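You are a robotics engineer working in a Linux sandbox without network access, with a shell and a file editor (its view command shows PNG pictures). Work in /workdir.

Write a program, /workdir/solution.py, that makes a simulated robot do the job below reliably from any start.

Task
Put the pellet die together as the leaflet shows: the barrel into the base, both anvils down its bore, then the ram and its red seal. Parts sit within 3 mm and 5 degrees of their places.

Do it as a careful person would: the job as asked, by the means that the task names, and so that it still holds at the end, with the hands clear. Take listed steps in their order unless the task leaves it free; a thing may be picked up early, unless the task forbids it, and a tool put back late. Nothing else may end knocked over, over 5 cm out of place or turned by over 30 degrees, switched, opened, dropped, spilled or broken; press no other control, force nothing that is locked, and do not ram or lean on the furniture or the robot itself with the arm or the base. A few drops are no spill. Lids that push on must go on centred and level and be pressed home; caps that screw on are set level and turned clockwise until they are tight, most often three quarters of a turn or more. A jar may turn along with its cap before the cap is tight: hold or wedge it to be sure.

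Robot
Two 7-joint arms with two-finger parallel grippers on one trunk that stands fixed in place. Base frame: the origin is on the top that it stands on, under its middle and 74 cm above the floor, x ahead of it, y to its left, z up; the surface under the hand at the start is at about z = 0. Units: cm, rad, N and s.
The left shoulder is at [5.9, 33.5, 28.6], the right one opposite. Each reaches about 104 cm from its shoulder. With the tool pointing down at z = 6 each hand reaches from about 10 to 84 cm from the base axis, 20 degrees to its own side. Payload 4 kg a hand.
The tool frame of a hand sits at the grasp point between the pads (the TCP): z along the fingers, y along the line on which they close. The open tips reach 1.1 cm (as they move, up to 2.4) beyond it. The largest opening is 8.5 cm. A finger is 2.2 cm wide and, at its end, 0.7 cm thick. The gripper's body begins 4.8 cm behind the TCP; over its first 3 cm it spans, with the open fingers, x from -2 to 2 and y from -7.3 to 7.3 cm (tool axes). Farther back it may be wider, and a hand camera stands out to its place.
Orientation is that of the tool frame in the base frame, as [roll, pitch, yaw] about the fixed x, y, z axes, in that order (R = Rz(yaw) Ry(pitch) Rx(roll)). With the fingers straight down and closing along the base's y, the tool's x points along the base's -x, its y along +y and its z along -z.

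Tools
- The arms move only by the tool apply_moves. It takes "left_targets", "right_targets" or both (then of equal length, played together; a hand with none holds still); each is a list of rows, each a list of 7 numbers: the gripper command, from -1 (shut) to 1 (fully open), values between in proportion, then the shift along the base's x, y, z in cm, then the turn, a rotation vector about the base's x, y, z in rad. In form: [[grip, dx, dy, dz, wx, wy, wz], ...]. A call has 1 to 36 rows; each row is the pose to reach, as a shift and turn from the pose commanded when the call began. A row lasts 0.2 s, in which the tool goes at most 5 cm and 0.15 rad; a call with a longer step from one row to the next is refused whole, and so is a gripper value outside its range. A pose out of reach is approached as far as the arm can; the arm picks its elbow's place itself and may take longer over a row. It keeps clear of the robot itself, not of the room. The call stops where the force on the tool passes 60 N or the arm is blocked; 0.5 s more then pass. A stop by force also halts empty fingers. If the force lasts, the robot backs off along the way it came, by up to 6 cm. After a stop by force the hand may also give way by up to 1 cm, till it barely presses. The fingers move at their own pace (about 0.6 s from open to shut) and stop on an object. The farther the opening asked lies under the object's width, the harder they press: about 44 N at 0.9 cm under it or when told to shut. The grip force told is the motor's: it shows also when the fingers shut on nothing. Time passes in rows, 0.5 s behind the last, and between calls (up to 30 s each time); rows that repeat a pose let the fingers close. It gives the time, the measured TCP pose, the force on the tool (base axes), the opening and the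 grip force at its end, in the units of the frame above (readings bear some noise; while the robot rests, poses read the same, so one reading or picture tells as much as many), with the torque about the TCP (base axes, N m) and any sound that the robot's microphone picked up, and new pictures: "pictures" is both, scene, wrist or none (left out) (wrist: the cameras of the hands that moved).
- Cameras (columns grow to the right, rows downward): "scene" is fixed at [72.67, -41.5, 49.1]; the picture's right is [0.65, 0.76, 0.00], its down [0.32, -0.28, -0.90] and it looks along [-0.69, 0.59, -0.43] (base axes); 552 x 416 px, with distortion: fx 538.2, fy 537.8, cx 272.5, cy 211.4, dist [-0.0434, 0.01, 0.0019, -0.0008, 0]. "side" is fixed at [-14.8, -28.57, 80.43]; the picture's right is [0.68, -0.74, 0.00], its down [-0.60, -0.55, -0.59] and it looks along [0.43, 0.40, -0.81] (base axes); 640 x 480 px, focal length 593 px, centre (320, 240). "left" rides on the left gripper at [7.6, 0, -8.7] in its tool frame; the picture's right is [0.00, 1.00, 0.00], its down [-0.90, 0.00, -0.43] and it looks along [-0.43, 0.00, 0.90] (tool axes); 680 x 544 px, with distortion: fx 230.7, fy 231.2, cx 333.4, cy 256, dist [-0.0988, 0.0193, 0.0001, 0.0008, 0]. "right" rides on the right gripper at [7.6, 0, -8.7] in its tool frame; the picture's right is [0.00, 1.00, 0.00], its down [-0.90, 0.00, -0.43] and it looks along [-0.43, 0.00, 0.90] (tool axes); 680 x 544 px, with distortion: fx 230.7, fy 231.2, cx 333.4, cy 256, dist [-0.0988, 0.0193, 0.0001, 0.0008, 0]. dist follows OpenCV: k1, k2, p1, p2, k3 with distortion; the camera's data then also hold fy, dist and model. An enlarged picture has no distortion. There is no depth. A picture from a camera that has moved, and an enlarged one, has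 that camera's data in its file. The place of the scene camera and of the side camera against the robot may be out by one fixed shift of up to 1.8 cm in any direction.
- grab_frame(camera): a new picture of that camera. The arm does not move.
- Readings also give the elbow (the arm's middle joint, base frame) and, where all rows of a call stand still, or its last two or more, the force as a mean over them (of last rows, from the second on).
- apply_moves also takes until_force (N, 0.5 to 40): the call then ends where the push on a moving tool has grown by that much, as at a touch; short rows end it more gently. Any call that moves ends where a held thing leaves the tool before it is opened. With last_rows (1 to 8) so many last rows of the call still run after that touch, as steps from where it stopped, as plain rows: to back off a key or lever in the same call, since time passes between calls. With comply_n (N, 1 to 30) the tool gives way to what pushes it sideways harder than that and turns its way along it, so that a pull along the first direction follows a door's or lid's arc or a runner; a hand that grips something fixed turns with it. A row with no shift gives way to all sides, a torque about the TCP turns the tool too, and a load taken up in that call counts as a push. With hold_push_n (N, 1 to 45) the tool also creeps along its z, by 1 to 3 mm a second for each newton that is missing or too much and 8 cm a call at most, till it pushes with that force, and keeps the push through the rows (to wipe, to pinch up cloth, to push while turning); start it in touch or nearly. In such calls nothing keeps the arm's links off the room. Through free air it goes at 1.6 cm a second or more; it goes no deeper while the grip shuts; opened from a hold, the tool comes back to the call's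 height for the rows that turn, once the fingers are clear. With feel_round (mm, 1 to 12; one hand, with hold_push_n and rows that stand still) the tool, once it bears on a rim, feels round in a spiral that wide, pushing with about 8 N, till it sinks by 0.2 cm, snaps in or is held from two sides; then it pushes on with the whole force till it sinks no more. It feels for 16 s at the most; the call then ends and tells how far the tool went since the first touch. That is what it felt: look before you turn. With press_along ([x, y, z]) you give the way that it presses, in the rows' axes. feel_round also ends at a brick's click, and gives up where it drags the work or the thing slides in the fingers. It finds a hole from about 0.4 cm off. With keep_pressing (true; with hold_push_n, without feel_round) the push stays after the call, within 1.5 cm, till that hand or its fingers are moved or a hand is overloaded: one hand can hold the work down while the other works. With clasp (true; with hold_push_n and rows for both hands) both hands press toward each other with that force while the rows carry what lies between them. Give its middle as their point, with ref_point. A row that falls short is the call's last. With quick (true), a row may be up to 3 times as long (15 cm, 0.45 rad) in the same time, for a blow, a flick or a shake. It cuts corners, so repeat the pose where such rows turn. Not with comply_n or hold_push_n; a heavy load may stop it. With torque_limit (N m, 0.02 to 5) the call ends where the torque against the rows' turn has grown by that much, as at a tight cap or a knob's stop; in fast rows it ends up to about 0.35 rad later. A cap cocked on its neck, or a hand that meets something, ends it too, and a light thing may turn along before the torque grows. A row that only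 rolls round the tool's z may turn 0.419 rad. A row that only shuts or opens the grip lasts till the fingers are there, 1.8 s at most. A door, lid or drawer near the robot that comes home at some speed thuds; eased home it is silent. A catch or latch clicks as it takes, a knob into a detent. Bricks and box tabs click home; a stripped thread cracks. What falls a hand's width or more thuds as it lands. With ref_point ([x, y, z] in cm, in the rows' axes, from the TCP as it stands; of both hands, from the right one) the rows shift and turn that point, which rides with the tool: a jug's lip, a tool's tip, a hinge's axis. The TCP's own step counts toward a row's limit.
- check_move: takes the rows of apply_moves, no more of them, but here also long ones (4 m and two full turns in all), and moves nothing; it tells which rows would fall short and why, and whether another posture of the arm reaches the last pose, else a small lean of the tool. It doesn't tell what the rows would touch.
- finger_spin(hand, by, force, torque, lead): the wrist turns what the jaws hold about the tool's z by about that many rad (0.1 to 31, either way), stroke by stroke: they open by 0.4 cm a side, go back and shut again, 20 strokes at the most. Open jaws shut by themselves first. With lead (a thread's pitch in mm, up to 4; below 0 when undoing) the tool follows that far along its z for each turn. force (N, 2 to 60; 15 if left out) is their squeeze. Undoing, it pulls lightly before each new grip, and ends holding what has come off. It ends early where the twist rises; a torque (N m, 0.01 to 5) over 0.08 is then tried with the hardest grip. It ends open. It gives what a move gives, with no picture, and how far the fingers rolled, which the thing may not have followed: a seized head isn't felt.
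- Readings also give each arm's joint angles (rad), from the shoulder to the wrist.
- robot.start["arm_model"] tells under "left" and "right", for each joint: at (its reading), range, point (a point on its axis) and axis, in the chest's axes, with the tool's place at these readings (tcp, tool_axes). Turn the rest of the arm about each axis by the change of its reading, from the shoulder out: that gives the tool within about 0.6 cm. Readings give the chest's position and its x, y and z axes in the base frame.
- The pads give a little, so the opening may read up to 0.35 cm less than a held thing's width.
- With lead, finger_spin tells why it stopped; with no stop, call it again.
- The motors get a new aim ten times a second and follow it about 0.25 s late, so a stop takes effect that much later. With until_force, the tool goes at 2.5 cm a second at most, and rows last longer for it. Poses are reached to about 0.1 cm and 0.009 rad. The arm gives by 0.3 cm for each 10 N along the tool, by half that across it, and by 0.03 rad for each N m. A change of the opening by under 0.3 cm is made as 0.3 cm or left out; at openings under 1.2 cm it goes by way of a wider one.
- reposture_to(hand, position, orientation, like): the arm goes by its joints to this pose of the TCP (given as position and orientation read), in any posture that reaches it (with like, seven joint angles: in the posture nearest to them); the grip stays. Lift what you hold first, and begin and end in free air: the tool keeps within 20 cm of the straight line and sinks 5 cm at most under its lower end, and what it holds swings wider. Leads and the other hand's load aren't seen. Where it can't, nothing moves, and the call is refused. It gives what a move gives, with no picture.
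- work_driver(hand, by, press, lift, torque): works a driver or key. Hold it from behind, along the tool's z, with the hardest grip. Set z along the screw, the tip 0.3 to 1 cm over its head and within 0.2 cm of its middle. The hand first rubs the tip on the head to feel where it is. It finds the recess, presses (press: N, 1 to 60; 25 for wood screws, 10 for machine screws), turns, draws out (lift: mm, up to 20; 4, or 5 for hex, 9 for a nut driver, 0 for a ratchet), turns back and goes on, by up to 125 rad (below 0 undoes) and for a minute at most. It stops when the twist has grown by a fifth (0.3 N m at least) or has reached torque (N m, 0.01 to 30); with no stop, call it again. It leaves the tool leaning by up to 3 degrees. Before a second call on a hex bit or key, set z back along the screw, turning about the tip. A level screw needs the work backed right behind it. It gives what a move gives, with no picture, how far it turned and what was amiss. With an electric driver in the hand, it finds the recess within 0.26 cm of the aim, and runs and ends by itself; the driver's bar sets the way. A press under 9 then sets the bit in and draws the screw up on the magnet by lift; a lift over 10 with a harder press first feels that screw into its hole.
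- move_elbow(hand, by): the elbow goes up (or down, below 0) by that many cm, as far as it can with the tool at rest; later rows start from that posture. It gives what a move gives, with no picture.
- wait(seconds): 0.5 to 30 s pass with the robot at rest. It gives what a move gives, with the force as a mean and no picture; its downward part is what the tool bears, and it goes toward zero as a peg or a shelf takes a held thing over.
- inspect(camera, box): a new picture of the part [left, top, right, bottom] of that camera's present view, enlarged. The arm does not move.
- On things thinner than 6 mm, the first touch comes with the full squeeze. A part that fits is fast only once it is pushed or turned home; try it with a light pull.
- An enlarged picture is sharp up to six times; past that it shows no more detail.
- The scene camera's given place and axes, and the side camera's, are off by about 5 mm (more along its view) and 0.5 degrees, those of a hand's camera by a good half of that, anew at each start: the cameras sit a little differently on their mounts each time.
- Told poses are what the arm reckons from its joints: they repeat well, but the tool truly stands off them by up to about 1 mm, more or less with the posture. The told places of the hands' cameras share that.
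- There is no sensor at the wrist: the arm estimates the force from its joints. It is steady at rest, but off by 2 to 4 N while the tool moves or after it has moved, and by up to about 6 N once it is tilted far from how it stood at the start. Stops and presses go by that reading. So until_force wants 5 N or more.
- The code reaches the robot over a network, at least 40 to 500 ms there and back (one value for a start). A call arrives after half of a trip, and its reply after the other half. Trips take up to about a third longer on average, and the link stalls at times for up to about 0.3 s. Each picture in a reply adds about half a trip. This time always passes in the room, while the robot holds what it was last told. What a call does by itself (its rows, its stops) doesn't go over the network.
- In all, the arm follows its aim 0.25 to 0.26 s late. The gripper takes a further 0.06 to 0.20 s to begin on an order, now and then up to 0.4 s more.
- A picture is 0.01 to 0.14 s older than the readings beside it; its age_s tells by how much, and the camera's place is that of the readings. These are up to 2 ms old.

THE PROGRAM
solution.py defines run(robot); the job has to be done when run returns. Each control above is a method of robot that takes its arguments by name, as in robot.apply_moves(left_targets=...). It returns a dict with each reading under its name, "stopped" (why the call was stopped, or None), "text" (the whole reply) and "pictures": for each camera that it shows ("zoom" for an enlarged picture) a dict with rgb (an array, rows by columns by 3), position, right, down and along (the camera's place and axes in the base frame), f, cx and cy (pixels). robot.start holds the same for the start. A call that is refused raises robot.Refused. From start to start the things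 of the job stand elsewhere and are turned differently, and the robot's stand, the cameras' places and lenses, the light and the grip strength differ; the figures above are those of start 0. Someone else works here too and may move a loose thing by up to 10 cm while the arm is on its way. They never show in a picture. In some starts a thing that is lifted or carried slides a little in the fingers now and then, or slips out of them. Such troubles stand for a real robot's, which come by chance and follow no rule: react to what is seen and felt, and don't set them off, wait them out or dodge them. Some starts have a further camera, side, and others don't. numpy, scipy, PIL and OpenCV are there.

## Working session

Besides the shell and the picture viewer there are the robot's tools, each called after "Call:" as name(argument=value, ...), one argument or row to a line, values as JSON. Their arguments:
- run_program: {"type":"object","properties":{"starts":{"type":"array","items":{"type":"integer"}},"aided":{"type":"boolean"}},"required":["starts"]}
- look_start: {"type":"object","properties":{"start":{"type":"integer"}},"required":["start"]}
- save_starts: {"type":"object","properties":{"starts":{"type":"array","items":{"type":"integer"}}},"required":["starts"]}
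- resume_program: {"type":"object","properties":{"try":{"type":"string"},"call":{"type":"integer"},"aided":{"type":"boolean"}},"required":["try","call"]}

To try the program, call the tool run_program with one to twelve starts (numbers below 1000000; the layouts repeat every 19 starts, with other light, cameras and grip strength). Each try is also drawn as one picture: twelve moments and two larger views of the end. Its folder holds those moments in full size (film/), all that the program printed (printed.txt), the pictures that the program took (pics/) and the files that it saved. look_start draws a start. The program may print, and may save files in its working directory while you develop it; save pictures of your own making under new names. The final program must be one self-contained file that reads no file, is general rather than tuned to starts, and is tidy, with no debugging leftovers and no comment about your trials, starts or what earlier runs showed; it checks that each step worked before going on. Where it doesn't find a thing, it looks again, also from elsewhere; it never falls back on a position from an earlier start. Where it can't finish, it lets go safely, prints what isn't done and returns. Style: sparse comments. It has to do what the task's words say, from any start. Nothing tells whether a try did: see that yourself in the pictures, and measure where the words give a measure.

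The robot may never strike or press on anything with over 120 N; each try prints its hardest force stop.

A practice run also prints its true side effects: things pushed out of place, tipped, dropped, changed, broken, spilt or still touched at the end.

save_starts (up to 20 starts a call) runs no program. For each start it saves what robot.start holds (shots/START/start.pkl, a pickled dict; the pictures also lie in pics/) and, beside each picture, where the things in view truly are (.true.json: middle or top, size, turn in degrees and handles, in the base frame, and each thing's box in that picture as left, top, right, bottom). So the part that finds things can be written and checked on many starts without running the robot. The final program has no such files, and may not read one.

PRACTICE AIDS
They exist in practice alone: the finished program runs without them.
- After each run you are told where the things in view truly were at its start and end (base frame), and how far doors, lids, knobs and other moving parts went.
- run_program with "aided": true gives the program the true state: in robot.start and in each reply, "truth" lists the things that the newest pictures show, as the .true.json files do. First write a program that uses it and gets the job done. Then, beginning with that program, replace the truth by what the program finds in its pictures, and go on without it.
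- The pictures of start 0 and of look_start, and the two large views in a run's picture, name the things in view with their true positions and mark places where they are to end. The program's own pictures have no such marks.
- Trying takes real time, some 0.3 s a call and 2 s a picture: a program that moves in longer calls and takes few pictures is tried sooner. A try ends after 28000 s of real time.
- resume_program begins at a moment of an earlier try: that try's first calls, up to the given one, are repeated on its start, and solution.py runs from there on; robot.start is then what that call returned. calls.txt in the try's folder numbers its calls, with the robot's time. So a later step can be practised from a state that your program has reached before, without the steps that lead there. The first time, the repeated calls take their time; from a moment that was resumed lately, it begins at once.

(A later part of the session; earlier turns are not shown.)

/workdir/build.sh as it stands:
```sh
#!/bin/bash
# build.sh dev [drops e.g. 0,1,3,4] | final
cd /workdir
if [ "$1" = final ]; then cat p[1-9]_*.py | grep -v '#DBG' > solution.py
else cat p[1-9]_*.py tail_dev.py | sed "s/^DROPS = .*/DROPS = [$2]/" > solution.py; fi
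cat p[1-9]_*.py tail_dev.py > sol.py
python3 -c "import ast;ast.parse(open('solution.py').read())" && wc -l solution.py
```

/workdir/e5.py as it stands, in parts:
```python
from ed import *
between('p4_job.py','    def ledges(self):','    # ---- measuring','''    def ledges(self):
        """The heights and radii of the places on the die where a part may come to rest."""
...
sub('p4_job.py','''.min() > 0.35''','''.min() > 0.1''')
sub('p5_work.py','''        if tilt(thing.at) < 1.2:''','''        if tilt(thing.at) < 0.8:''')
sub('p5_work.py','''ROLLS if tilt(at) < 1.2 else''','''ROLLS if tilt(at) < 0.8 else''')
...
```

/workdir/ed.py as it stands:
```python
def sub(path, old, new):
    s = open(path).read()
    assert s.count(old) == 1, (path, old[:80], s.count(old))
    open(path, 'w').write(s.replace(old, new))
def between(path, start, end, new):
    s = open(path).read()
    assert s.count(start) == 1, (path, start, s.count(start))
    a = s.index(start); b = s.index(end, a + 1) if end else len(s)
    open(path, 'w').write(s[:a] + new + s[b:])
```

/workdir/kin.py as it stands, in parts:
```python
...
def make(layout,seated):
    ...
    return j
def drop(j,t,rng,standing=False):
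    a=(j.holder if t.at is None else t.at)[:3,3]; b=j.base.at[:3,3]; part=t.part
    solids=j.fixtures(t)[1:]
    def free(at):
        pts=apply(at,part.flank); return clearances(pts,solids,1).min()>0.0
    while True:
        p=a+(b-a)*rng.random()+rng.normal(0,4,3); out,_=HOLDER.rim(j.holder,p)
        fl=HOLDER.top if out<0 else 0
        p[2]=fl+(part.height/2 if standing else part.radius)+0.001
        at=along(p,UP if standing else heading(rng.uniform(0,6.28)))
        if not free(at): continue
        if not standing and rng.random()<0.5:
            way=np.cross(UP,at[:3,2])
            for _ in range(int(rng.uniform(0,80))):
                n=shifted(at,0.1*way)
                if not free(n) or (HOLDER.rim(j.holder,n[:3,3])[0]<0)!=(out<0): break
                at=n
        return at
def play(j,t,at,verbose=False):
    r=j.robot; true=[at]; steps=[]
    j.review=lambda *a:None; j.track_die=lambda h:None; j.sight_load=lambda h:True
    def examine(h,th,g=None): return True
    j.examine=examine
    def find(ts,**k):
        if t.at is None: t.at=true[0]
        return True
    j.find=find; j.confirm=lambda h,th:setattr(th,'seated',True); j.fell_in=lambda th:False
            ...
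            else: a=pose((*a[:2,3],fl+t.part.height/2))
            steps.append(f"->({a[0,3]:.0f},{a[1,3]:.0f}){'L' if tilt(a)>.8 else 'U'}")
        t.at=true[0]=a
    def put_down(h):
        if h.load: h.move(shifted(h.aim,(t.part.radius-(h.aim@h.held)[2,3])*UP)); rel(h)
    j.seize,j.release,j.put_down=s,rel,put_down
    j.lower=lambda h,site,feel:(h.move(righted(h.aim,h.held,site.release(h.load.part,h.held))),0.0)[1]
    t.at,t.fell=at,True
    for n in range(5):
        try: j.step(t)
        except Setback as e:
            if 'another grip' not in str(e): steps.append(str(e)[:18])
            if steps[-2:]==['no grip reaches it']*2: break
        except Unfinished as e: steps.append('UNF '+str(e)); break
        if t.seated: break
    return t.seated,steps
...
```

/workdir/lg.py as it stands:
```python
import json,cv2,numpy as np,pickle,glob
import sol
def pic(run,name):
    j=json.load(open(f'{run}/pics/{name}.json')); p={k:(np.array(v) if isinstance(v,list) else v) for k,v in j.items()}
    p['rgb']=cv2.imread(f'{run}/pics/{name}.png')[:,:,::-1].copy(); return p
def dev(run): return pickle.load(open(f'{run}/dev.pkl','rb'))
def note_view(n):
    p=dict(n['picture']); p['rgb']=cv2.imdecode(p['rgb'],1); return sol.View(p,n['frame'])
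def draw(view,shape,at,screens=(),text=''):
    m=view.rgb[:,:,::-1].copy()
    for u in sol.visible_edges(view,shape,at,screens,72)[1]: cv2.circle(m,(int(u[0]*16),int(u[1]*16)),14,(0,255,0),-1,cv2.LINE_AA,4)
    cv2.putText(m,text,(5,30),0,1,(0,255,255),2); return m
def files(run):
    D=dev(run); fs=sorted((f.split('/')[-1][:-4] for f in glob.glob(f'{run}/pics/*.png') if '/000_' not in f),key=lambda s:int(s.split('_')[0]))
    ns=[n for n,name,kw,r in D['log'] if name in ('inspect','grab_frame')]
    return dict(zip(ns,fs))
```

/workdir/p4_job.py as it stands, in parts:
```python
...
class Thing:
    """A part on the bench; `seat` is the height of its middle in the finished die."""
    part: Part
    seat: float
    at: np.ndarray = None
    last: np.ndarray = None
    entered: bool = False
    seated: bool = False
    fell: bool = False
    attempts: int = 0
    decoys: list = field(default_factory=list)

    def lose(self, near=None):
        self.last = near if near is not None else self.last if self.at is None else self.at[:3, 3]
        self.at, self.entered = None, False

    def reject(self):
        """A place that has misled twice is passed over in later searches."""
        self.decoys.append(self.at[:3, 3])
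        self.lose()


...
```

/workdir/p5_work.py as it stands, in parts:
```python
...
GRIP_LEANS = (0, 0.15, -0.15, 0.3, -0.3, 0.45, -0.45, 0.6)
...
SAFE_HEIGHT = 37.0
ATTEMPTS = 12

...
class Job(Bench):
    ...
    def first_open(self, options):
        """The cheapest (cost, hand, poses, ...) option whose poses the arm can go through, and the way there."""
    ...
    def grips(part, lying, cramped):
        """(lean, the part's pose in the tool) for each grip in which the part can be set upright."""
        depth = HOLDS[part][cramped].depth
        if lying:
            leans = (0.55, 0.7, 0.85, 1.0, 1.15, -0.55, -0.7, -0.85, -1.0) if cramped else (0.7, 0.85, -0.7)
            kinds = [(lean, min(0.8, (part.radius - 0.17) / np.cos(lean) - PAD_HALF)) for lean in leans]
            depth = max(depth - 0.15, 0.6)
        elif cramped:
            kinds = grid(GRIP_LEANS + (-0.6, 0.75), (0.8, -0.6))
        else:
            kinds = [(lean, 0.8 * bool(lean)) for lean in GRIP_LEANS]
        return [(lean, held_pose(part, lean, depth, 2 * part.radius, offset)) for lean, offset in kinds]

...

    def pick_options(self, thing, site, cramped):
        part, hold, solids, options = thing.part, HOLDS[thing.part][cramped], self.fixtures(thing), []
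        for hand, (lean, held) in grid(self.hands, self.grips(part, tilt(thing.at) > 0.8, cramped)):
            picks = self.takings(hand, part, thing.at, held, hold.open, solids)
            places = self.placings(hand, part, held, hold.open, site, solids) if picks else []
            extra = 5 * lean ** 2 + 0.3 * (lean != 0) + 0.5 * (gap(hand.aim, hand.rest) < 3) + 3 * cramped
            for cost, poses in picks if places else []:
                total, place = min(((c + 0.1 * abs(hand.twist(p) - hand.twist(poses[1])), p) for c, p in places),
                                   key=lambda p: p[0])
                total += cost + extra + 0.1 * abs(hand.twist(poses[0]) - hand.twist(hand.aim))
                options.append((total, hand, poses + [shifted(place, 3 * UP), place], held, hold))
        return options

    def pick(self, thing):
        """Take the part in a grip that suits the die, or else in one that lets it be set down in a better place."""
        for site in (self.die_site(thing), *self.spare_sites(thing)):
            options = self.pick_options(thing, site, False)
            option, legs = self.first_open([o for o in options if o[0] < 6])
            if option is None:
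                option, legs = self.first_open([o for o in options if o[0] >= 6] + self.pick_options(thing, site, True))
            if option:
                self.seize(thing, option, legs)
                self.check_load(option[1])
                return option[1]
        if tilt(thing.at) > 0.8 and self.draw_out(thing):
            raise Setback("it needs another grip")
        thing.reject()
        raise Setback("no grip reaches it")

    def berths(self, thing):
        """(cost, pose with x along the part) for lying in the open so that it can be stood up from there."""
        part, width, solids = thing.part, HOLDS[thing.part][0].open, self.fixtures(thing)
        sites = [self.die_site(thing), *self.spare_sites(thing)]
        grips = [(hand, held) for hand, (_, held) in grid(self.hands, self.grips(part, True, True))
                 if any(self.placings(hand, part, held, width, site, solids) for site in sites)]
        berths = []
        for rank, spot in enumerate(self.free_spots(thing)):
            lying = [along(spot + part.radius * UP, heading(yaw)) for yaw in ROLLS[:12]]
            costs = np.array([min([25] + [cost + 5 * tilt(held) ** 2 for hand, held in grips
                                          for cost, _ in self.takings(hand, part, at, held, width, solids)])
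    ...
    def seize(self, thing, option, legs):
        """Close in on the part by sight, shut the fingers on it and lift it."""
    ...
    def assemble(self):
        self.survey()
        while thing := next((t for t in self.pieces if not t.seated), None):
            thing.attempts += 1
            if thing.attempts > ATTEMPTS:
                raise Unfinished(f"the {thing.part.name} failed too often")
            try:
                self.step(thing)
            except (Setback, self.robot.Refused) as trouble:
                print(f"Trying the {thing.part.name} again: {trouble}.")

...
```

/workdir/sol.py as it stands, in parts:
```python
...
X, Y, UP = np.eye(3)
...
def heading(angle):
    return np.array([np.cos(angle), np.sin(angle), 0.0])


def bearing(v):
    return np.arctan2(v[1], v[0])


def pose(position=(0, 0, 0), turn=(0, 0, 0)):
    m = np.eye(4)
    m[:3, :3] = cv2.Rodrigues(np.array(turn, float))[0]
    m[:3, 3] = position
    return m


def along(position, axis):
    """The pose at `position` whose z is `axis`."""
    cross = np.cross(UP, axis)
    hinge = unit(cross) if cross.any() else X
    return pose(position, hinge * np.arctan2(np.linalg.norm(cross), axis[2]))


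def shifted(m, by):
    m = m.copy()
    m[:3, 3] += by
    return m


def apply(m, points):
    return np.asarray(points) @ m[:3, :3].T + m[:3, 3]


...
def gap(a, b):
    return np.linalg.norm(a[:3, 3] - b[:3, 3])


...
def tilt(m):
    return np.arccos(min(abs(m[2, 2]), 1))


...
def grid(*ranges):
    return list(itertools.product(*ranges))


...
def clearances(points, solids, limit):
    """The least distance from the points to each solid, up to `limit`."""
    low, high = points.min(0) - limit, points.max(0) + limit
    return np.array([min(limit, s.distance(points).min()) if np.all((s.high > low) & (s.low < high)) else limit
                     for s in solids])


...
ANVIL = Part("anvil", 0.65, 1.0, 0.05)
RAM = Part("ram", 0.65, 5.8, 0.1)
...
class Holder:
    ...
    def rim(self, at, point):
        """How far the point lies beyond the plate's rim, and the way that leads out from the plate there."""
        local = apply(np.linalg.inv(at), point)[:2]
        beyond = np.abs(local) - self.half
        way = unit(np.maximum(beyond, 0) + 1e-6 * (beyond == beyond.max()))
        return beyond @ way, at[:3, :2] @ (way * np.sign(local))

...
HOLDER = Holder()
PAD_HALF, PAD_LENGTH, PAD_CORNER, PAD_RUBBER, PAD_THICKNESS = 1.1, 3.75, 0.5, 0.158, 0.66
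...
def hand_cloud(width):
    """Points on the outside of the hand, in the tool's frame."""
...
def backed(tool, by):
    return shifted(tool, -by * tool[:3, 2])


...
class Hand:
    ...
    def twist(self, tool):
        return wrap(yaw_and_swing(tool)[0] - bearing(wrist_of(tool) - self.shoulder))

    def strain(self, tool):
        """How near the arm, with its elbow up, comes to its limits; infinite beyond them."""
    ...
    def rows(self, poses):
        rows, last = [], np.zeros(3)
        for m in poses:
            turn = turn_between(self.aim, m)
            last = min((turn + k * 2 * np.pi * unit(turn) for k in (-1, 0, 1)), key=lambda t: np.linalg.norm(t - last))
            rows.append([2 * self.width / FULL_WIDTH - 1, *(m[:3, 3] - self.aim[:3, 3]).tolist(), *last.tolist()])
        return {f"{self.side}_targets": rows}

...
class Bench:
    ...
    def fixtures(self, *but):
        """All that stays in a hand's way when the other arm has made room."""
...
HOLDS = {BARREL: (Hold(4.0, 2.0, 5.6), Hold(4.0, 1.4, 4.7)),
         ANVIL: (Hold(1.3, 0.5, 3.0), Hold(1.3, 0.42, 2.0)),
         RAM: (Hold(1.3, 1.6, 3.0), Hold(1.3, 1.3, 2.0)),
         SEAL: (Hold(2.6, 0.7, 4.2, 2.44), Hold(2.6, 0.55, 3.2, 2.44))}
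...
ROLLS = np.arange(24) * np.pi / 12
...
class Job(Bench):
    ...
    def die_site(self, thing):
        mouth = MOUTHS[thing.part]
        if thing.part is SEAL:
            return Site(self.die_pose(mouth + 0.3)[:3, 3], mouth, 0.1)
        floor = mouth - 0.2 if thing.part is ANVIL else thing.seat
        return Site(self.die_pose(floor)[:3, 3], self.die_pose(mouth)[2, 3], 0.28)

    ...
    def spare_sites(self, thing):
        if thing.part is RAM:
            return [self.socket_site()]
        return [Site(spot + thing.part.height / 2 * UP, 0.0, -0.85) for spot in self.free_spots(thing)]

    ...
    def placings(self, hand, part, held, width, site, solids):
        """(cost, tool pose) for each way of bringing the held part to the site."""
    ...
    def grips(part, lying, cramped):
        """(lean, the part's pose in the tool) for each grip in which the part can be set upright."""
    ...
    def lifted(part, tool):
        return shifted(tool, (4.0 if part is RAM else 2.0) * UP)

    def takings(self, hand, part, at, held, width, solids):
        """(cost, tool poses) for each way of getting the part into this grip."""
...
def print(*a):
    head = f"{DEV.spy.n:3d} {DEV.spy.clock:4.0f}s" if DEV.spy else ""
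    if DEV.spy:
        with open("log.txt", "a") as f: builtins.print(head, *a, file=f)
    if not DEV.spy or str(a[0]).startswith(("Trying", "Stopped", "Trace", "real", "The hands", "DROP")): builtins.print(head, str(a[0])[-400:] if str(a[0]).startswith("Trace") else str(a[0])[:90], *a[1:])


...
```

```bash
cd /workdir; grep -v "holder (" runs/029_start68/log.txt | awk '$1>=55 && $1<=185' | cut -c1-210
```

```text
 56   80s   pick anvil with left cost 2.9 tilt 0.15 lean 0.15 open 3.0 twist -1.8 at [ 21.9 -15.2   0.5] t0
 62   94s    [15] examine anvil l 0.65 [ 21.88 -15.12   0.5 ] tilt 0.0 78px/cm  ERR [-0.02 -0.02  0.  ] t0
 64   97s    [16] examine anvil l 0.73 [ 21.89 -15.11   0.51] tilt 0.0 98px/cm  ERR [-0.01 -0.01  0.01] t0
 68  101s    [17] held anvil l 0.58 [ 21.87 -15.12   2.57] tilt 0.0 104px/cm slid [ 0.06 -0.   -0.06] 0.0  ERR [-0.03 -0.02  0.07] t0
 71  105s   STOPPED stopped in row 6 (left hand): the held thing left the tool; the commanded pose is now the measured one
 71  105s Trying the anvil again: the left arm stopped short: stopped in row 6 (left hand): the held thing left the tool; the commanded pose is now the measured one.
 72  106s Trying the anvil again: it slipped from the fingers.
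 72  106s   look 0 at [17. -6.  1.] for ['anvil']
 77  110s     comb anvil [ 20.2 -11.5   1.3] 0.31 fallen False
 78  110s    [18] examine anvil l 0.45 [ 20.5  -11.77   0.65] tilt 89.9 44px/cm  ERR [-0.   -0.07 -0.05] t90
 79  110s   pick anvil with left cost 13.6 tilt 0.00 lean 1.57 open 2.4 twist 0.8 at [ 20.5 -11.8   0.7] t90
 85  132s    [19] examine anvil l 0.48 [ 20.7  -11.68   0.66] tilt 89.7 74px/cm  ERR [ 0.2   0.02 -0.04] t90
 87  136s    [20] examine anvil l 0.53 [ 20.7  -11.68   0.66] tilt 90.0 91px/cm  ERR [ 0.2   0.02 -0.04] t90
 90  140s   STOPPED stopped in row 3 (left hand): the held thing left the tool; the commanded pose is now the measured one
 91  141s Trying the anvil again: it slipped from the fingers.
 91  141s   look 0 at [ 19. -12.   1.] for ['anvil']
 96  146s     comb anvil [ 21.6 -11.3   0.5] 0.80 fallen False
 97  146s    [21] examine anvil l 0.45 [ 21.64 -11.25   0.5 ] tilt 0.0 44px/cm  ERR [ 0.24 -0.05  0.  ] t0
 98  146s   pick anvil with left cost 2.6 tilt 0.15 lean 0.15 open 3.0 twist -1.8 at [ 21.6 -11.3   0.5] t0
104  162s    [22] examine anvil l 0.62 [ 21.39 -11.16   0.5 ] tilt 0.0 78px/cm  ERR [-0.01  0.04  0.  ] t0
106  166s    [23] examine anvil l 0.74 [ 21.37 -11.18   0.51] tilt 0.0 98px/cm  ERR [-0.03  0.02  0.01] t0
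110  170s    [24] held anvil l 0.69 [ 21.39 -11.33   2.52] tilt 0.0 104px/cm slid [ 0.02 -0.   -0.05] 0.1  ERR [-0.01 -0.03  0.02] t0
113  173s   STOPPED stopped in row 6 (left hand): the held thing left the tool; the commanded pose is now the measured one
113  173s Trying the anvil again: the left arm stopped short: stopped in row 6 (left hand): the held thing left the tool; the commanded pose is now the measured one.
114  175s Trying the anvil again: it slipped from the fingers.
114  175s   look 0 at [17. -4.  1.] for ['anvil']
119  179s     comb anvil [15.   6.   0.5] 0.39 fallen False
120  179s    [25] examine anvil l 0.42 [15.02  6.05  0.5 ] tilt 0.0 42px/cm  ERR [-0.08 -0.05 -0.  ] t180
126  195s   pick anvil with right cost 2.1 tilt 0.00 lean 0.00 open 3.0 twist 1.3 at [15.   6.1  0.5] t0
133  209s    [26] examine anvil r 0.65 [15.13  6.01  0.51] tilt 0.0 78px/cm  ERR [ 0.03 -0.09  0.01] t180
135  212s    [27] examine anvil r 0.66 [15.12  6.01  0.51] tilt 0.0 97px/cm  ERR [ 0.02 -0.09  0.01] t180
139  216s    [28] held anvil r 0.53 [15.14  6.07  2.55] tilt 0.0 104px/cm slid [-0.04  0.    0.02] 0.2  ERR [-0.06 -0.03  0.05] t180
143  219s    [29] examine base r 0.66 [11.07 11.03  1.23] tilt 0.0 55px/cm  ERR [-0.04 -0.08  0.03] t0
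144  219s    [30] held anvil r 0.54 [11.02 11.01  7.73] tilt 0.0 104px/cm slid [ 0. -0. -0.] 0.1  ERR [ 0.02 -0.09  0.03] t180
146  223s   lower: None [0.1 0.1 0. ]
147  223s    [31] held anvil r 0.54 [11.04 11.03  5.68] tilt 0.5 104px/cm slid [-0.    0.    0.01] 0.5  ERR [-0.06 -0.07  0.08] t180
147  223s   short -0.01 of entry 0.44
150  226s    [32] examine base r 0.66 [11.08 11.02  1.22] tilt 0.0 55px/cm  ERR [-0.03 -0.09  0.02] t0
151  226s    [33] on_axis anvil r 0.25 [11.07 11.02  5.52] tilt 0.0 74px/cm  ERR [-0.03 -0.08  3.42] t180
151  226s The anvil is in place.
157  240s   pick anvil with left cost 3.8 tilt 0.30 lean 0.30 open 3.0 twist 2.2 at [  4.8 -22.1   0.5] t0
161  250s    [34] examine anvil l 0.65 [  4.93 -21.91   0.5 ] tilt 0.0 78px/cm  ERR [ 0.13  0.09 -0.  ] t0
163  253s    [35] examine anvil l 0.73 [  4.9  -21.9    0.51] tilt 0.0 98px/cm  ERR [0.1  0.1  0.01] t0
167  257s    [36] held anvil l 0.55 [  5.01 -21.9    2.43] tilt 0.1 104px/cm slid [ 0.02  0.   -0.06] 0.2  ERR [0.21 0.2  0.03] t0
170  264s   STOPPED stopped in row 16 (left hand): the held thing left the tool; the commanded pose is now the measured one
170  264s   SOUND ['heard: thud']
170  264s Trying the anvil again: the left arm stopped short: stopped in row 16 (left hand): the held thing left the tool; the commanded pose is now the measured one.
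171  265s Trying the anvil again: it slipped from the fingers.
171  265s   look 0 at [13.  9.  1.] for ['anvil']
176  269s     comb anvil [ 7.3 26.9  0.5] 0.70 fallen False
177  269s    [37] examine anvil l 0.57 [ 7.25 26.99  0.5 ] tilt 0.0 37px/cm  ERR [ 0.15 -0.11 -0.  ] t0
177  269s Trying the anvil again: no grip reaches it.
177  269s   look 0 at [ 8. 25.  1.] for ['anvil']
182  282s     comb anvil [ 7.3 26.9  0.5] 0.72 fallen False
183  282s    [38] examine anvil l 0.65 [ 7.26 26.95  0.5 ] tilt 0.0 43px/cm  ERR [ 0.16 -0.15 -0.  ] t0
183  282s Trying the anvil again: no grip reaches it.
183  282s   look 0 at [ 8. 25.  1.] for ['anvil']
```

```bash
cd /workdir && python3 - <<'E'
import lg,numpy as np
np.set_printoptions(precision=1,suppress=True,linewidth=200)
D=lg.dev('runs/029_start68')
for n,name,kw,r in D['log']:
    if name=='apply_moves' and (66<=n<=71 or 86<=n<=91 or 108<=n<=113 or 164<=n<=170):
        k=[k for k in kw if 'targets' in k][0]; s=k.split('_')[0]; rows=np.array(kw[k])
        an=[t['centre'] for t in r.get('truth',[]) if 'anvil' in t['name']]
        print(n,s,len(rows),'last',rows[-1][1:4],'pos',np.array(r[s+'_position']),'open',r[s+'_opening'],'F',r[s+'_gripper_force'],(r['stopped'] or '')[:30],an)
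E
```

```text
66 left 2 last [0. 0. 0.] pos [ 22.4 -15.1   3.1] open 1.27 F 40.3  [[21.9, -15.1, 0.5], [4.8, -22.0, 0.5]]
67 left 3 last [0. 0. 2.] pos [ 22.4 -15.1   5.1] open 1.27 F 40.4  [[21.9, -15.1, 2.5], [4.8, -22.0, 0.5]]
70 left 5 last [0.  0.  6.8] pos [ 22.4 -15.1  12. ] open 1.27 F 40.7  [[21.9, -15.1, 9.4], [4.8, -22.0, 0.5]]
71 left 16 last [-11.1  26.7   0. ] pos [18.3 -5.6 11.9] open 0.0 F 32.4 stopped in row 6 (left hand):  [[21.2, -12.5, 0.8], [4.8, -22.0, 0.5]]
86 left 5 last [ 0.  -0.  -4.1] pos [ 21.2 -12.    4.3] open 2.4 F 0.1  [[20.5, -11.7, 0.7], [4.8, -22.0, 0.5]]
88 left 4 last [ 0. -0. -1.] pos [ 21.2 -12.1   3.4] open 2.4 F 0.1  [[20.5, -11.7, 0.7], [4.8, -22.0, 0.5]]
89 left 2 last [0. 0. 0.] pos [ 21.3 -12.1   3.4] open 1.01 F 41.0  [[20.6, -11.7, 0.7], [4.8, -22.0, 0.5]]
90 left 3 last [0. 0. 2.] pos [ 21.3 -12.1   5.4] open 0.0 F 32.5 stopped in row 3 (left hand):  [[21.4, -11.2, 0.5], [4.8, -22.0, 0.5]]
91 left 2 last [0. 0. 0.] pos [ 21.3 -12.1   5.4] open 2.4 F 0.1  [[21.4, -11.2, 0.5], [4.8, -22.0, 0.5]]
108 left 2 last [0. 0. 0.] pos [ 21.9 -11.3   3.1] open 1.27 F 41.0  [[21.4, -11.3, 0.5], [4.8, -22.0, 0.5]]
109 left 3 last [0. 0. 2.] pos [ 21.9 -11.3   5.1] open 1.27 F 40.9  [[21.4, -11.3, 2.5], [4.8, -22.0, 0.5]]
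112 left 5 last [0.  0.  6.9] pos [ 21.9 -11.3  12. ] open 1.27 F 41.0  [[21.4, -11.3, 9.4], [4.8, -22.0, 0.5]]
113 left 15 last [-10.6  22.8   0. ] pos [18.3 -3.7 12. ] open 0.0 F 32.8 stopped in row 6 (left hand):  [[14.3, 6.7, 0.8], [4.8, -22.0, 0.5]]
164 left 4 last [-0.2 -0.2 -1. ] pos [  4.8 -22.    3. ] open 3.0 F 0.0  [[11.1, 11.1, 2.1], [4.8, -22.0, 0.5]]
165 left 2 last [0. 0. 0.] pos [  4.8 -22.    3. ] open 1.27 F 41.1  [[11.1, 11.1, 2.1], [4.8, -22.0, 0.5]]
166 left 3 last [0. 0. 2.] pos [  4.8 -22.1   5. ] open 1.27 F 40.5  [[11.1, 11.1, 2.1], [4.8, -22.1, 2.4]]
169 left 7 last [ 2.3  2.3 10.5] pos [  7.  -19.7  15.6] open 1.27 F 40.8  [[11.1, 11.1, 2.1], [7.1, -19.7, 12.9]]
170 left 16 last [ 3.8 30.7  0. ] pos [10.8 10.8 15.5] open 0.0 F 33.4 stopped in row 16 (left hand): [[11.1, 11.1, 2.1], [5.8, 22.9, 0.9]]
```

```bash
cd /workdir && cat > t_c.py <<'E'
from kin import *
j=make(11,2); t=j.pieces[2]; t.at=pose((7.26,26.95,0.5)); S=j.fixtures(t); part=ANVIL
print([h.shoulder for h in j.hands])
for cramped in (False,True):
  hold=HOLDS[part][cramped]
  for h in j.hands:
    for lean,held in j.grips(part,False,cramped):
        best=(-9,None,None); ns=0
        for roll in ROLLS:
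            tool=t.at@pose(turn=roll*UP)@np.linalg.inv(held); poses=[backed(tool,5),tool,j.lifted(part,tool)]
            if max(h.strain(p) for p in poses)==np.inf: continue
            ns+=1
            room=np.min([clearances(apply(p,hand_cloud(hold.open)),S,1.6) for p in poses],0)
            if room.min()>best[0]: best=(room.min().round(2),round(np.degrees(roll)),int(room.argmin()))
        pk=j.takings(h,part,t.at,held,hold.open,S)
        print(cramped,h.side,lean,'reach',ns,best,len(pk),[len(j.placings(h,part,held,hold.open,s,S)) for s in [j.die_site(t)]+j.spare_sites(t)] if pk else '')
for i,s in enumerate(S): print(i,s.low.round(0),s.high.round(0))
E
python3 t_c.py
```

```text
[array([ 6.  , 32.98, 28.59]), array([  6.  , -33.02,  28.59])]
False left 0 reach 0 (-9, None, None) 0 
False left 0.15 reach 0 (-9, None, None) 0 
False left -0.15 reach 0 (-9, None, None) 0 
False left 0.3 reach 0 (-9, None, None) 0 
False left -0.3 reach 0 (-9, None, None) 0 
False left 0.45 reach 0 (-9, None, None) 0 
False left -0.45 reach 0 (-9, None, None) 0 
False left 0.6 reach 0 (-9, None, None) 0 
False right 0 reach 21 (np.float64(-4.91), 300, 10) 0 
False right 0.15 reach 21 (np.float64(-3.92), 60, 9) 0 
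False right -0.15 reach 21 (np.float64(-3.44), 240, 10) 0 
False right 0.3 reach 21 (np.float64(-3.55), 135, 9) 0 
False right -0.3 reach 21 (np.float64(-2.32), 330, 9) 0 
False right 0.45 reach 18 (np.float64(-2.32), 150, 9) 0 
False right -0.45 reach 16 (np.float64(-1.23), 285, 9) 0 
False right 0.6 reach 15 (np.float64(-1.58), 165, 9) 0 
True left 0 reach 0 (-9, None, None) 0 
True left 0 reach 0 (-9, None, None) 0 
True left 0.15 reach 0 (-9, None, None) 0 
True left 0.15 reach 0 (-9, None, None) 0 
True left -0.15 reach 0 (-9, None, None) 0 
True left -0.15 reach 0 (-9, None, None) 0 
True left 0.3 reach 0 (-9, None, None) 0 
True left 0.3 reach 0 (-9, None, None) 0 
True left -0.3 reach 0 (-9, None, None) 0 
True left -0.3 reach 0 (-9, None, None) 0 
True left 0.45 reach 0 (-9, None, None) 0 
True left 0.45 reach 0 (-9, None, None) 0 
True left -0.45 reach 0 (-9, None, None) 0 
True left -0.45 reach 0 (-9, None, None) 0 
True left 0.6 reach 0 (-9, None, None) 0 
True left 0.6 reach 0 (-9, None, None) 0 
True left -0.6 reach 0 (-9, None, None) 0 
True left -0.6 reach 4 (np.float64(-0.34), 300, 0) 0 
True left 0.75 reach 0 (-9, None, None) 0 
True left 0.75 reach 0 (-9, None, None) 0 
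True right 0 reach 21 (np.float64(-4.63), 300, 10) 0 
True right 0 reach 21 (np.float64(-4.44), 75, 10) 0 
True right 0.15 reach 21 (np.float64(-3.92), 60, 9) 0 
True right 0.15 reach 21 (np.float64(-3.93), 30, 9) 0 
True right -0.15 reach 21 (np.float64(-3.44), 240, 10) 0 
True right -0.15 reach 21 (np.float64(-2.44), 330, 10) 0 
True right 0.3 reach 21 (np.float64(-3.55), 135, 9) 0 
True right 0.3 reach 21 (np.float64(-2.81), 60, 9) 0 
True right -0.3 reach 21 (np.float64(-2.32), 330, 9) 0 
True right -0.3 reach 20 (np.float64(-1.73), 345, 9) 0 
True right 0.45 reach 17 (np.float64(-2.32), 150, 9) 0 
True right 0.45 reach 17 (np.float64(-1.73), 45, 9) 0 
True right -0.45 reach 15 (np.float64(-1.23), 285, 9) 0 
True right -0.45 reach 15 (np.float64(-0.12), 285, 0) 0 
True right 0.6 reach 15 (np.float64(-1.45), 165, 9) 0 
True right 0.6 reach 15 (np.float64(-0.84), 105, 9) 0 
True right -0.6 reach 14 (np.float64(-0.24), 285, 9) 0 
True right -0.6 reach 14 (np.float64(-0.34), 330, 0) 0 
True right 0.75 reach 15 (np.float64(-0.07), 105, 9) 0 
True right 0.75 reach 15 (np.float64(-0.54), 150, 0) 0 
0 [-200. -200.  -50.] [200. 200.  -0.]
1 [ 16. -21.   1.] [ 17. -20.   7.]
2 [ 12. -26.   1.] [ 15. -23.   1.]
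3 [8. 8. 0.] [15. 15.  2.]
4 [9. 9. 2.] [13. 13.  6.]
5 [ 27. -15.   0.] [48. 30. 27.]
6 [-5. -5.  0.] [5. 5. 9.]
7 [-11.  -3.   9.] [ 8.  3. 11.]
8 [-16.  -3.  10.] [ 3.  3. 61.]
9 [ 1. 28.  0.] [11. 38. 29.]
10 [-1. 26. 23.] [13. 40. 34.]
11 [  1. -38.   0.] [ 11. -28.  29.]
12 [ -1. -40.  23.] [ 13. -26.  34.]
13 [  8. -24.   0.] [20. -6.  1.]
14 [ 15. -22.   0.] [ 18. -19.   2.]
15 [6. 6. 0.] [12. 12.  2.]
```

```bash
cd /workdir && python3 - <<'E'
from ed import sub
P='p5_work.py'
sub(P,'''        elif cramped:
            kinds = grid(GRIP_LEANS + (-0.6, 0.75), (0.8, -0.6))
''','''        elif cramped:
            below = part.height - depth - 0.15
            kinds = [(lean, offset) for lean in GRIP_LEANS + (-0.6, 0.75, -0.75, 0.9, -0.9)
                     for offset in (0.8, max(-0.6, PAD_HALF - below / (abs(np.sin(lean)) + 0.01)))]
''')
s=open(P).read()
a=s.index("    def pick_options(self"); b=s.index("            if option:\n                self.seize(thing, option, legs)")
s=s[:a]+'''    def pick(self, thing):
        """Take the part in a grip that suits the die, or else in one that lets it be set down in a better place."""
        part, solids = thing.part, self.fixtures(thing)

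        @lru_cache
        def grips(cramped):
            return [(hand, lean, held, self.takings(hand, part, thing.at, held, HOLDS[part][cramped].open, solids))
                    for hand, (lean, held) in grid(self.hands, self.grips(part, tilt(thing.at) > 0.8, cramped))]

        def options(site, cramped):
            hold = HOLDS[part][cramped]
            for hand, lean, held, picks in grips(cramped):
                places = self.placings(hand, part, held, hold.open, site, solids) if picks else []
                extra = 5 * lean ** 2 + 0.3 * (lean != 0) + 0.5 * (gap(hand.aim, hand.rest) < 3) + 3 * cramped
                for cost, poses in picks if places else []:
                    total, place = min(((c + 0.1 * abs(hand.twist(p) - hand.twist(poses[1])), p) for c, p in places),
                                       key=lambda p: p[0])
                    total += cost + extra + 0.1 * abs(hand.twist(poses[0]) - hand.twist(hand.aim))
                    yield total, hand, poses + [shifted(place, 3 * UP), place], held, hold

        for site in (self.die_site(thing), *self.spare_sites(thing)):
            roomy = list(options(site, False))
            option, legs = self.first_open([o for o in roomy if o[0] < 6])
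            if option is None:
                option, legs = self.first_open([o for o in roomy if o[0] >= 6] + list(options(site, True)))
'''+s[b:]
open(P,'w').write(s)
sub(P,"ATTEMPTS = 12","ATTEMPTS, REJECTIONS = 45, 10")
sub(P,"if thing.attempts > ATTEMPTS:","if thing.attempts > ATTEMPTS or thing.rejections > REJECTIONS:")
sub('p4_job.py',"    attempts: int = 0\n","    attempts: int = 0\n    rejections: int = 0\n")
sub('p4_job.py',"        self.decoys.append(self.at[:3, 3])\n","        self.decoys.append(self.at[:3, 3])\n        self.rejections += 1\n")
s=open('kin.py').read()
a=s.index("def drop("); b=s.index("def play(")
s=s[:a]+'''def drop(j,t,rng,standing=False):
    a=(j.holder if t.at is None else t.at)[:3,3]; b=j.base.at[:3,3]; part=t.part
    solids=j.fixtures(t)[1:]
    def free(at): return clearances(apply(at,part.flank),solids,1).min()>0.0
    def put(p,ax):
        out,_=HOLDER.rim(j.holder,p); return along((*p[:2],(HOLDER.top if out<0 else 0)+(part.height/2 if standing else part.radius)+0.001),ax)
    while True:
        p=a+(b-a)*rng.random()+rng.normal(0,2,3); d=heading(bearing(b-a)+rng.normal(0,1.0))
        ax=UP if standing else heading(bearing(d)+np.pi/2+rng.normal(0,0.8))
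        if not free(put(p,ax)): continue
        last=put(p,ax); tall=solids if rng.random()<.5 else [s for s in solids if s.high[2]>1.5]
        for i in range(int(rng.exponential({ANVIL:14,RAM:8}.get(part,6))*10)):
            n=put(p+0.1*i*d,ax)
            if clearances(apply(n,part.flank),tall,1).min()<=0 or n[0,3]<-12 or np.linalg.norm(n[:2,3]-(a+b)[:2]/2)>30:
                n=put(p+max(0,0.1*i-0.1-rng.exponential(0.8))*d,ax)
                if free(n): last=n
                break
            if free(n): last=n
        return last
'''+s[b:]
s=s.replace("for n in range(5):","for n in range(6):")
open('kin.py','w').write(s)
E
./build.sh dev >/dev/null; export OMP_NUM_THREADS=1 OPENBLAS_NUM_THREADS=1; python3 - <<'E'
from kin import *
sol.print=lambda *a:None
j=make(11,2); print(play(j,j.pieces[2],pose((7.26,26.95,0.5))))
E
K="[1,11,2,3,12,0,4]"; (timeout 540 python3 kin.py "range(0,266,2)" $K > v/k0.txt 2>&1 & timeout 540 python3 kin.py "range(1,266,2)" $K > v/k1.txt 2>&1; wait); sort -n v/k0.txt v/k1.txt | grep -E "FAIL|failed|Error|line"; tail -qn1 v/k0.txt v/k1.txt
```

```text
(True, ['rF0.7/18', '->(15,2)U', 'rF0.0/2'])
82 L6 anvil [5.6 5.8 0.5] 0 FAIL no grip reaches it no grip reaches it 7s
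158 L6 anvil [6.1 1.7 0.5] 0 FAIL no grip reaches it no grip reaches it 5s
169 L17 anvil [13.3 24.1  0.5] 0 FAIL no grip reaches it no grip reaches it 3s
171 L0 anvil [6.3 1.3 0.7] -105 FAIL no grip reaches it no grip reaches it 17s
177 L6 anvil [ 1.7 -5.7  0.7] -146 FAIL no grip reaches it no grip reaches it 14s
238 L10 barrel [40.7  6.4  2. ] -137 ok   lF0.9/6 0s
183 L12 anvil [ 12.9 -10.9   0.7] -63 ok   lE0.0/5 ->(22,-5)L lF0.9/8 ->(22,-5)U lF0.0/1 21s
```

```bash
cd /workdir && ./build.sh dev 1,2,3
```

```text
2098 solution.py
```

Call:
run_program(
  starts=[71,72,73,74,75,76,77,78],
  aided=true,
)

```text
start 71: the program ran to its end; ended at 553 s after 304 calls; force stops 0; side effects: none; picture: runs/030_start71/film.png
truly, at the start (base frame, cm): die base middle [22.8, 16.0, 1.2], turned 69.0 degrees; die barrel middle [19.3, -10.2, 2.8], turned 84.0 degrees; die anvil middle [15.9, -2.4, 1.3], turned 99.0 degrees; die anvil middle [8.8, -17.8, 0.5], turned -107.0 degrees; die ram middle [22.5, -14.7, 3.7], turned -87.0 degrees; ram seal middle [24.8, -18.2, 1.1], turned -174.0 degrees; pellet die leaflet middle [44.9, 22.3, 13.3], turned -106.0 degrees; die parts holder middle [19.7, -8.9, 1.2], turned -87.0 degrees; lens wipe box middle [64.0, -36.0, 3.5], turned -97.0 degrees
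truly, at the end (base frame, cm): die base middle [22.8, 16.0, 1.2], turned 69.0 degrees; die barrel middle [23.7, 15.6, 3.6], turned 101.0 degrees; die anvil middle [23.7, 15.6, 2.1], turned 71.0 degrees; die anvil middle [23.7, 15.6, 3.1], turned 81.0 degrees; die ram middle [23.7, 15.6, 6.5], turned -64.0 degrees; ram seal middle [23.7, 15.6, 6.1], turned 127.0 degrees; pellet die leaflet middle [44.9, 22.3, 13.3], turned -106.0 degrees
 65  114s DROP anvil near [20.  7. 12.]
 65  118s Trying the anvil again: the right arm stopped short: stopped: the held thing left the tool
 66  119s Trying the anvil again: it slipped from the fingers.
 96  177s Trying the anvil again: it needs another grip.
137  246s DROP anvil near [18.  4. 12.]
137  249s Trying the anvil again: the left arm stopped short: stopped: the held thing left the tool.
138  251s Trying the anvil again: it slipped from the fingers.
163  322s Trying the anvil again: it needs another grip.
185  352s Trying the anvil again: it needs another grip.
223  404s DROP ram near [23. -1. 14.]
223  408s Trying the ram again: the right arm stopped short: stopped: the held thing left the tool.
224  410s Trying the ram again: it slipped from the fingers.
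301  553s real 961 s, cpu 138 s, 289 MB

start 72: the program ran to its end; ended at 539 s after 323 calls; force stops 0; side effects: none; picture: runs/030_start72/film.png
truly, at the start (base frame, cm): die base middle [22.5, 24.2, 1.2], turned -59.0 degrees; die barrel middle [20.0, 1.6, 2.8], turned -95.0 degrees; die anvil middle [23.9, -7.0, 1.3], turned 69.0 degrees; die anvil middle [9.8, -14.5, 0.5], turned 29.0 degrees; die ram middle [22.5, -11.5, 3.7], turned -90.0 degrees; ram seal middle [26.0, -16.3, 0.5], turned 167.0 degrees; pellet die leaflet middle [49.5, 13.3, 13.3], turned -75.0 degrees; die parts holder middle [20.0, -5.5, 1.2], turned -90.0 degrees; label tape roll middle [64.0, 69.0, 1.0], turned -90.0 degrees
truly, at the end (base frame, cm): die base middle [22.5, 24.2, 1.2], turned -59.0 degrees; die barrel middle [21.6, 23.6, 3.6], turned -94.0 degrees; die anvil middle [21.6, 23.6, 3.1], turned 101.0 degrees; die anvil middle [21.6, 23.6, 2.1], turned -46.0 degrees; die ram middle [21.6, 23.6, 6.5], turned 131.0 degrees; ram seal middle [21.6, 23.7, 6.1], turned 153.0 degrees
 58   97s Trying the anvil again: it isn't where it was.
 83  153s DROP anvil near [  8. -12.  12.]
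 83  156s Trying the anvil again: the left arm stopped short: stopped: the held thing left the tool.
 84  157s Trying the anvil again: it slipped from the fingers.
107  192s Trying the anvil again: it has shifted in the fingers.
119  206s Trying the anvil again: it needs another grip.
168  278s DROP anvil near [22. 12. 12.]
168  282s Trying the anvil again: the right arm stopped short: stopped: the held thing left the tool
169  283s Trying the anvil again: it slipped from the fingers.
212  343s DROP ram near [ 22. -12.  13.]
212  347s Trying the ram again: the right arm stopped short: stopped: the held thing left the tool.
213  348s Trying the ram again: it slipped from the fingers.
239  401s Trying the ram again: the right arm stopped short: stopped in row 15 (right hand): the hel
240  402s Trying the ram again: it slipped from the fingers.
320  539s real 951 s, cpu 140 s, 333 MB

start 73: the program ran to its end; ended at 619 s after 272 calls; force stops 0; side effects: none; picture: runs/030_start73/film.png
truly, at the start (base frame, cm): die base middle [51.3, 1.7, 1.2], turned -74.0 degrees; die barrel middle [35.5, 17.6, 2.4], turned -18.0 degrees; die anvil middle [25.3, 9.9, 1.3], turned -142.0 degrees; die anvil middle [24.9, 26.1, 0.5], turned -94.0 degrees; die ram middle [21.9, 17.0, 3.7], turned 135.0 degrees; ram seal middle [20.8, 11.8, 1.0], turned -82.0 degrees; pellet die leaflet middle [31.0, -21.2, 13.3], turned 120.0 degrees; die parts holder middle [27.9, 14.5, 1.2], turned 135.0 degrees
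truly, at the end (base frame, cm): die base middle [51.4, 1.7, 1.2], turned -74.0 degrees; die barrel middle [50.4, 1.5, 3.6], turned -30.0 degrees; die anvil middle [50.4, 1.4, 2.1], turned -117.0 degrees; die anvil middle [50.4, 1.5, 3.1], turned -60.0 degrees; die ram middle [50.5, 1.5, 6.5], turned 80.0 degrees; ram seal middle [50.5, 1.5, 6.1], turned -131.0 degrees; pellet die leaflet middle [31.0, -21.2, 13.3], turned 120.0 degrees; label tape roll middle [49.5, -69.3, 1.0], turned 135.0 degrees
 64  126s DROP anvil near [25. 10.  5.]
 64  129s Trying the anvil again: the left arm stopped short: stopped: the held thing left the tool.
 65  130s Trying the anvil again: it slipped from the fingers.
115  219s DROP anvil near [38. 13. 12.]
115  224s Trying the anvil again: the right arm stopped short: stopped: the held thing left the tool
116  225s Trying the anvil again: it slipped from the fingers.
133  230s Trying the anvil again: no grip reaches it.
197  500s DROP ram near [22. 17. 11.]
197  504s Trying the ram again: the right arm stopped short: stopped: the held thing left the tool.
198  506s Trying the ram again: it slipped from the fingers.
269  619s real 1161 s, cpu 273 s, 341 MB

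start 74: the program ran to its end; ended at 454 s after 266 calls; force stops 0; side effects: none; picture: runs/030_start74/film.png
truly, at the start (base frame, cm): die base middle [17.0, 24.4, 1.2], turned 67.0 degrees; die barrel middle [12.4, 5.3, 2.4], turned 84.0 degrees; die anvil middle [20.5, -13.4, 1.3], turned 92.0 degrees; die anvil middle [4.2, -10.1, 0.5], turned 147.0 degrees; die ram middle [17.5, -11.6, 3.7], turned -90.0 degrees; ram seal middle [18.2, 1.3, 1.3], turned 89.0 degrees; pellet die leaflet middle [38.7, 7.4, 13.3], turned -85.0 degrees; lens wipe box middle [59.0, -31.0, 3.5], turned -97.0 degrees; label tape roll middle [59.0, 69.0, 1.0], turned -90.0 degrees
truly, at the end (base frame, cm): die base middle [17.0, 24.5, 1.2], turned 67.0 degrees; die barrel middle [17.9, 24.1, 3.6], turned 99.0 degrees; die anvil middle [17.9, 24.1, 2.1], turned 79.0 degrees; die anvil middle [17.9, 24.1, 3.1], turned -170.0 degrees; die ram middle [17.9, 24.1, 6.5], turned -157.0 degrees; ram seal middle [17.9, 24.1, 6.1], turned 104.0 degrees
 65  106s DROP anvil near [20. 10. 15.]
 65  111s Trying the anvil again: the right arm stopped short: stopped: the held thing left the tool
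 66  112s Trying the anvil again: it slipped from the fingers.
 90  167s Trying the anvil again: it needs another grip.
114  204s Trying the anvil again: it needs another grip.
183  312s DROP ram near [17. -3. 14.]
183  315s Trying the ram again: the right arm stopped short: stopped: the held thing left the tool.
184  316s Trying the ram again: it slipped from the fingers.
264  454s real 842 s, cpu 129 s, 328 MB

start 75: the program ran to its end; ended at 512 s after 294 calls; force stops 0; side effects: none; picture: runs/030_start75/film.png
truly, at the start (base frame, cm): die base middle [21.9, 10.9, 1.2], turned -143.0 degrees; die barrel middle [13.5, -15.4, 2.8], turned 35.0 degrees; die anvil middle [18.6, -20.7, 1.3], turned -40.0 degrees; die anvil middle [9.3, -24.8, 0.5], turned -31.0 degrees; die ram middle [22.0, -22.5, 3.7], turned -84.0 degrees; ram seal middle [26.1, -21.4, 1.0], turned 18.0 degrees; pellet die leaflet middle [45.2, 0.9, 13.3], turned -90.0 degrees; lens wipe box middle [64.0, -41.0, 3.5], turned -97.0 degrees; die parts holder middle [18.9, -16.8, 1.2], turned -84.0 degrees
truly, at the end (base frame, cm): die base middle [21.9, 10.9, 1.2], turned -143.0 degrees; die barrel middle [21.3, 11.7, 3.6], turned 65.0 degrees; die anvil middle [21.3, 11.7, 2.1], turned -26.0 degrees; die anvil middle [21.3, 11.7, 3.1], turned 20.0 degrees; die ram middle [21.3, 11.7, 6.5], turned -69.0 degrees; ram seal middle [21.3, 11.7, 6.1], turned 15.0 degrees
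 67  127s DROP anvil near [ 19. -10.  12.]
 67  130s Trying the anvil again: the left arm stopped short: stopped: the held thing left the tool.
 68  132s Trying the anvil again: it slipped from the fingers.
113  192s DROP anvil near [ 12. -22.  13.]
113  196s Trying the anvil again: the left arm stopped short: stopped: the held thing left the tool.
114  197s Trying the anvil again: it slipped from the fingers.
141  257s Trying the anvil again: it needs another grip.
155  292s Trying the anvil again: it lies otherwise than was thought.
178  330s Trying the anvil again: it needs another grip.
218  393s DROP ram near [ 22. -23.   8.]
218  396s Trying the ram again: the left arm stopped short: stopped: the held thing left the tool.
219  397s Trying the ram again: it slipped from the fingers.
291  512s real 862 s, cpu 116 s, 273 MB

start 76: the program ran to its end; ended at 417 s after 227 calls; force stops 0; side effects: none; picture: runs/030_start76/film.png
truly, at the start (base frame, cm): die base middle [15.8, 12.7, 1.2], turned 96.0 degrees; die barrel middle [22.7, 0.6, 2.4], turned -104.0 degrees; die anvil middle [22.4, -7.3, 1.3], turned -128.0 degrees; die anvil middle [13.2, -20.5, 0.5], turned 96.0 degrees; die ram middle [22.5, -16.6, 3.7], turned -90.0 degrees; ram seal middle [16.5, -1.2, 1.2], turned -69.0 degrees; pellet die leaflet middle [45.7, 10.4, 13.3], turned -92.0 degrees; lens wipe box middle [64.0, -36.0, 3.5], turned -97.0 degrees
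truly, at the end (base frame, cm): die base middle [15.8, 12.7, 1.2], turned 96.0 degrees; die barrel middle [16.8, 12.7, 3.6], turned -89.0 degrees; die anvil middle [16.8, 12.8, 2.1], turned -102.0 degrees; die anvil middle [16.8, 12.8, 3.1], turned 28.0 degrees; die ram middle [16.8, 12.7, 6.5], turned -74.0 degrees; ram seal middle [16.8, 12.7, 6.1], turned -89.0 degrees
 62  131s Trying the anvil again: it isn't where it was.
134  259s DROP ram near [ 22. -14.  14.]
134  262s Trying the ram again: the left arm stopped short: stopped: the held thing left the tool.
135  264s Trying the ram again: it slipped from the fingers.
186  345s Trying the seal again: it needs another grip.
226  417s real 727 s, cpu 86 s, 266 MB

start 77: the program ran to its end; ended at 421 s after 251 calls; force stops 0; side effects: none; picture: runs/030_start77/film.png
truly, at the start (base frame, cm): die base middle [15.8, 13.9, 1.2], turned -26.0 degrees; die barrel middle [12.8, -6.6, 2.8], turned 93.0 degrees; die anvil middle [21.3, -10.1, 1.3], turned -32.0 degrees; die anvil middle [9.6, -24.2, 0.5], turned -73.0 degrees; die ram middle [18.9, -17.7, 3.7], turned -89.0 degrees; ram seal middle [21.4, -4.9, 1.3], turned 57.0 degrees; pellet die leaflet middle [40.1, 11.8, 13.3], turned -91.0 degrees; lens wipe box middle [59.0, -36.0, 3.5], turned -97.0 degrees
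truly, at the end (base frame, cm): die base middle [15.8, 13.9, 1.2], turned -26.0 degrees; die barrel middle [15.4, 13.0, 3.6], turned 93.0 degrees; die anvil middle [15.4, 13.0, 2.1], turned -72.0 degrees; die anvil middle [15.4, 13.0, 3.1], turned -104.0 degrees; die ram middle [15.4, 13.0, 6.5], turned -88.0 degrees; ram seal middle [15.4, 13.1, 6.1], turned 73.0 degrees
 65  104s DROP anvil near [18.  4. 12.]
 65  108s Trying the anvil again: the right arm stopped short: stopped: the held thing left the tool
 66  109s Trying the anvil again: it slipped from the fingers.
109  184s DROP anvil near [ 10. -24.   4.]
109  186s Trying the anvil again: the left arm stopped short: stopped: the held thing left the tool.
110  188s Trying the anvil again: it slipped from the fingers.
156  269s DROP ram near [ 18. -18.   8.]
156  272s Trying the ram again: the left arm stopped short: stopped: the held thing left the tool.
157  273s Trying the ram again: it slipped from the fingers.
201  343s Trying the seal again: the fingers missed it.
248  421s real 757 s, cpu 102 s, 279 MB

start 78: the program ran to its end; ended at 812 s after 397 calls; force stops 0; side effects: none; picture: runs/030_start78/film.png
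truly, at the start (base frame, cm): die base middle [18.5, 20.0, 1.2], turned 66.0 degrees; die barrel middle [26.1, -2.9, 2.8], turned 180.0 degrees; die anvil middle [22.0, -14.8, 0.5], turned -9.0 degrees; die anvil middle [6.4, -12.6, 0.5], turned -84.0 degrees; die ram middle [23.5, -6.8, 3.7], turned -90.0 degrees; ram seal middle [13.2, -5.1, 0.5], turned -99.0 degrees; pellet die leaflet middle [47.5, 20.1, 13.3], turned -93.0 degrees; lens wipe box middle [64.0, -31.0, 3.5], turned -97.0 degrees; die parts holder middle [21.0, -0.7, 1.2], turned -90.0 degrees
truly, at the end (base frame, cm): die base middle [18.5, 20.0, 1.2], turned 66.0 degrees; die barrel middle [19.5, 19.6, 3.6], turned -165.0 degrees; die anvil middle [19.4, 19.6, 2.1], turned 28.0 degrees; die anvil middle [19.5, 19.5, 3.1], turned -67.0 degrees; die ram middle [19.5, 19.5, 6.5], turned 27.0 degrees; ram seal middle [19.5, 19.6, 6.1], turned -158.0 degrees
102  248s DROP anvil near [ 22. -15.   4.]
102  251s Trying the anvil again: the right arm stopped short: stopped: the held thing left the tool
103  252s Trying the anvil again: it slipped from the fingers.
153  334s DROP anvil near [17. 14. 16.]
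153  339s Trying the anvil again: the right arm stopped short: stopped: the held thing left the tool
154  341s Trying the anvil again: it slipped from the fingers.
198  413s DROP ram near [20. 12. 14.]
198  417s Trying the ram again: the right arm stopped short: stopped: the held thing left the tool.
199  419s Trying the ram again: it slipped from the fingers.
260  526s Trying the ram again: the left arm stopped short: out of reach.
293  582s Trying the ram again: it isn't home.
320  658s Trying the ram again: it needs another grip.
394  811s real 1385 s, cpu 220 s, 324 MB
```

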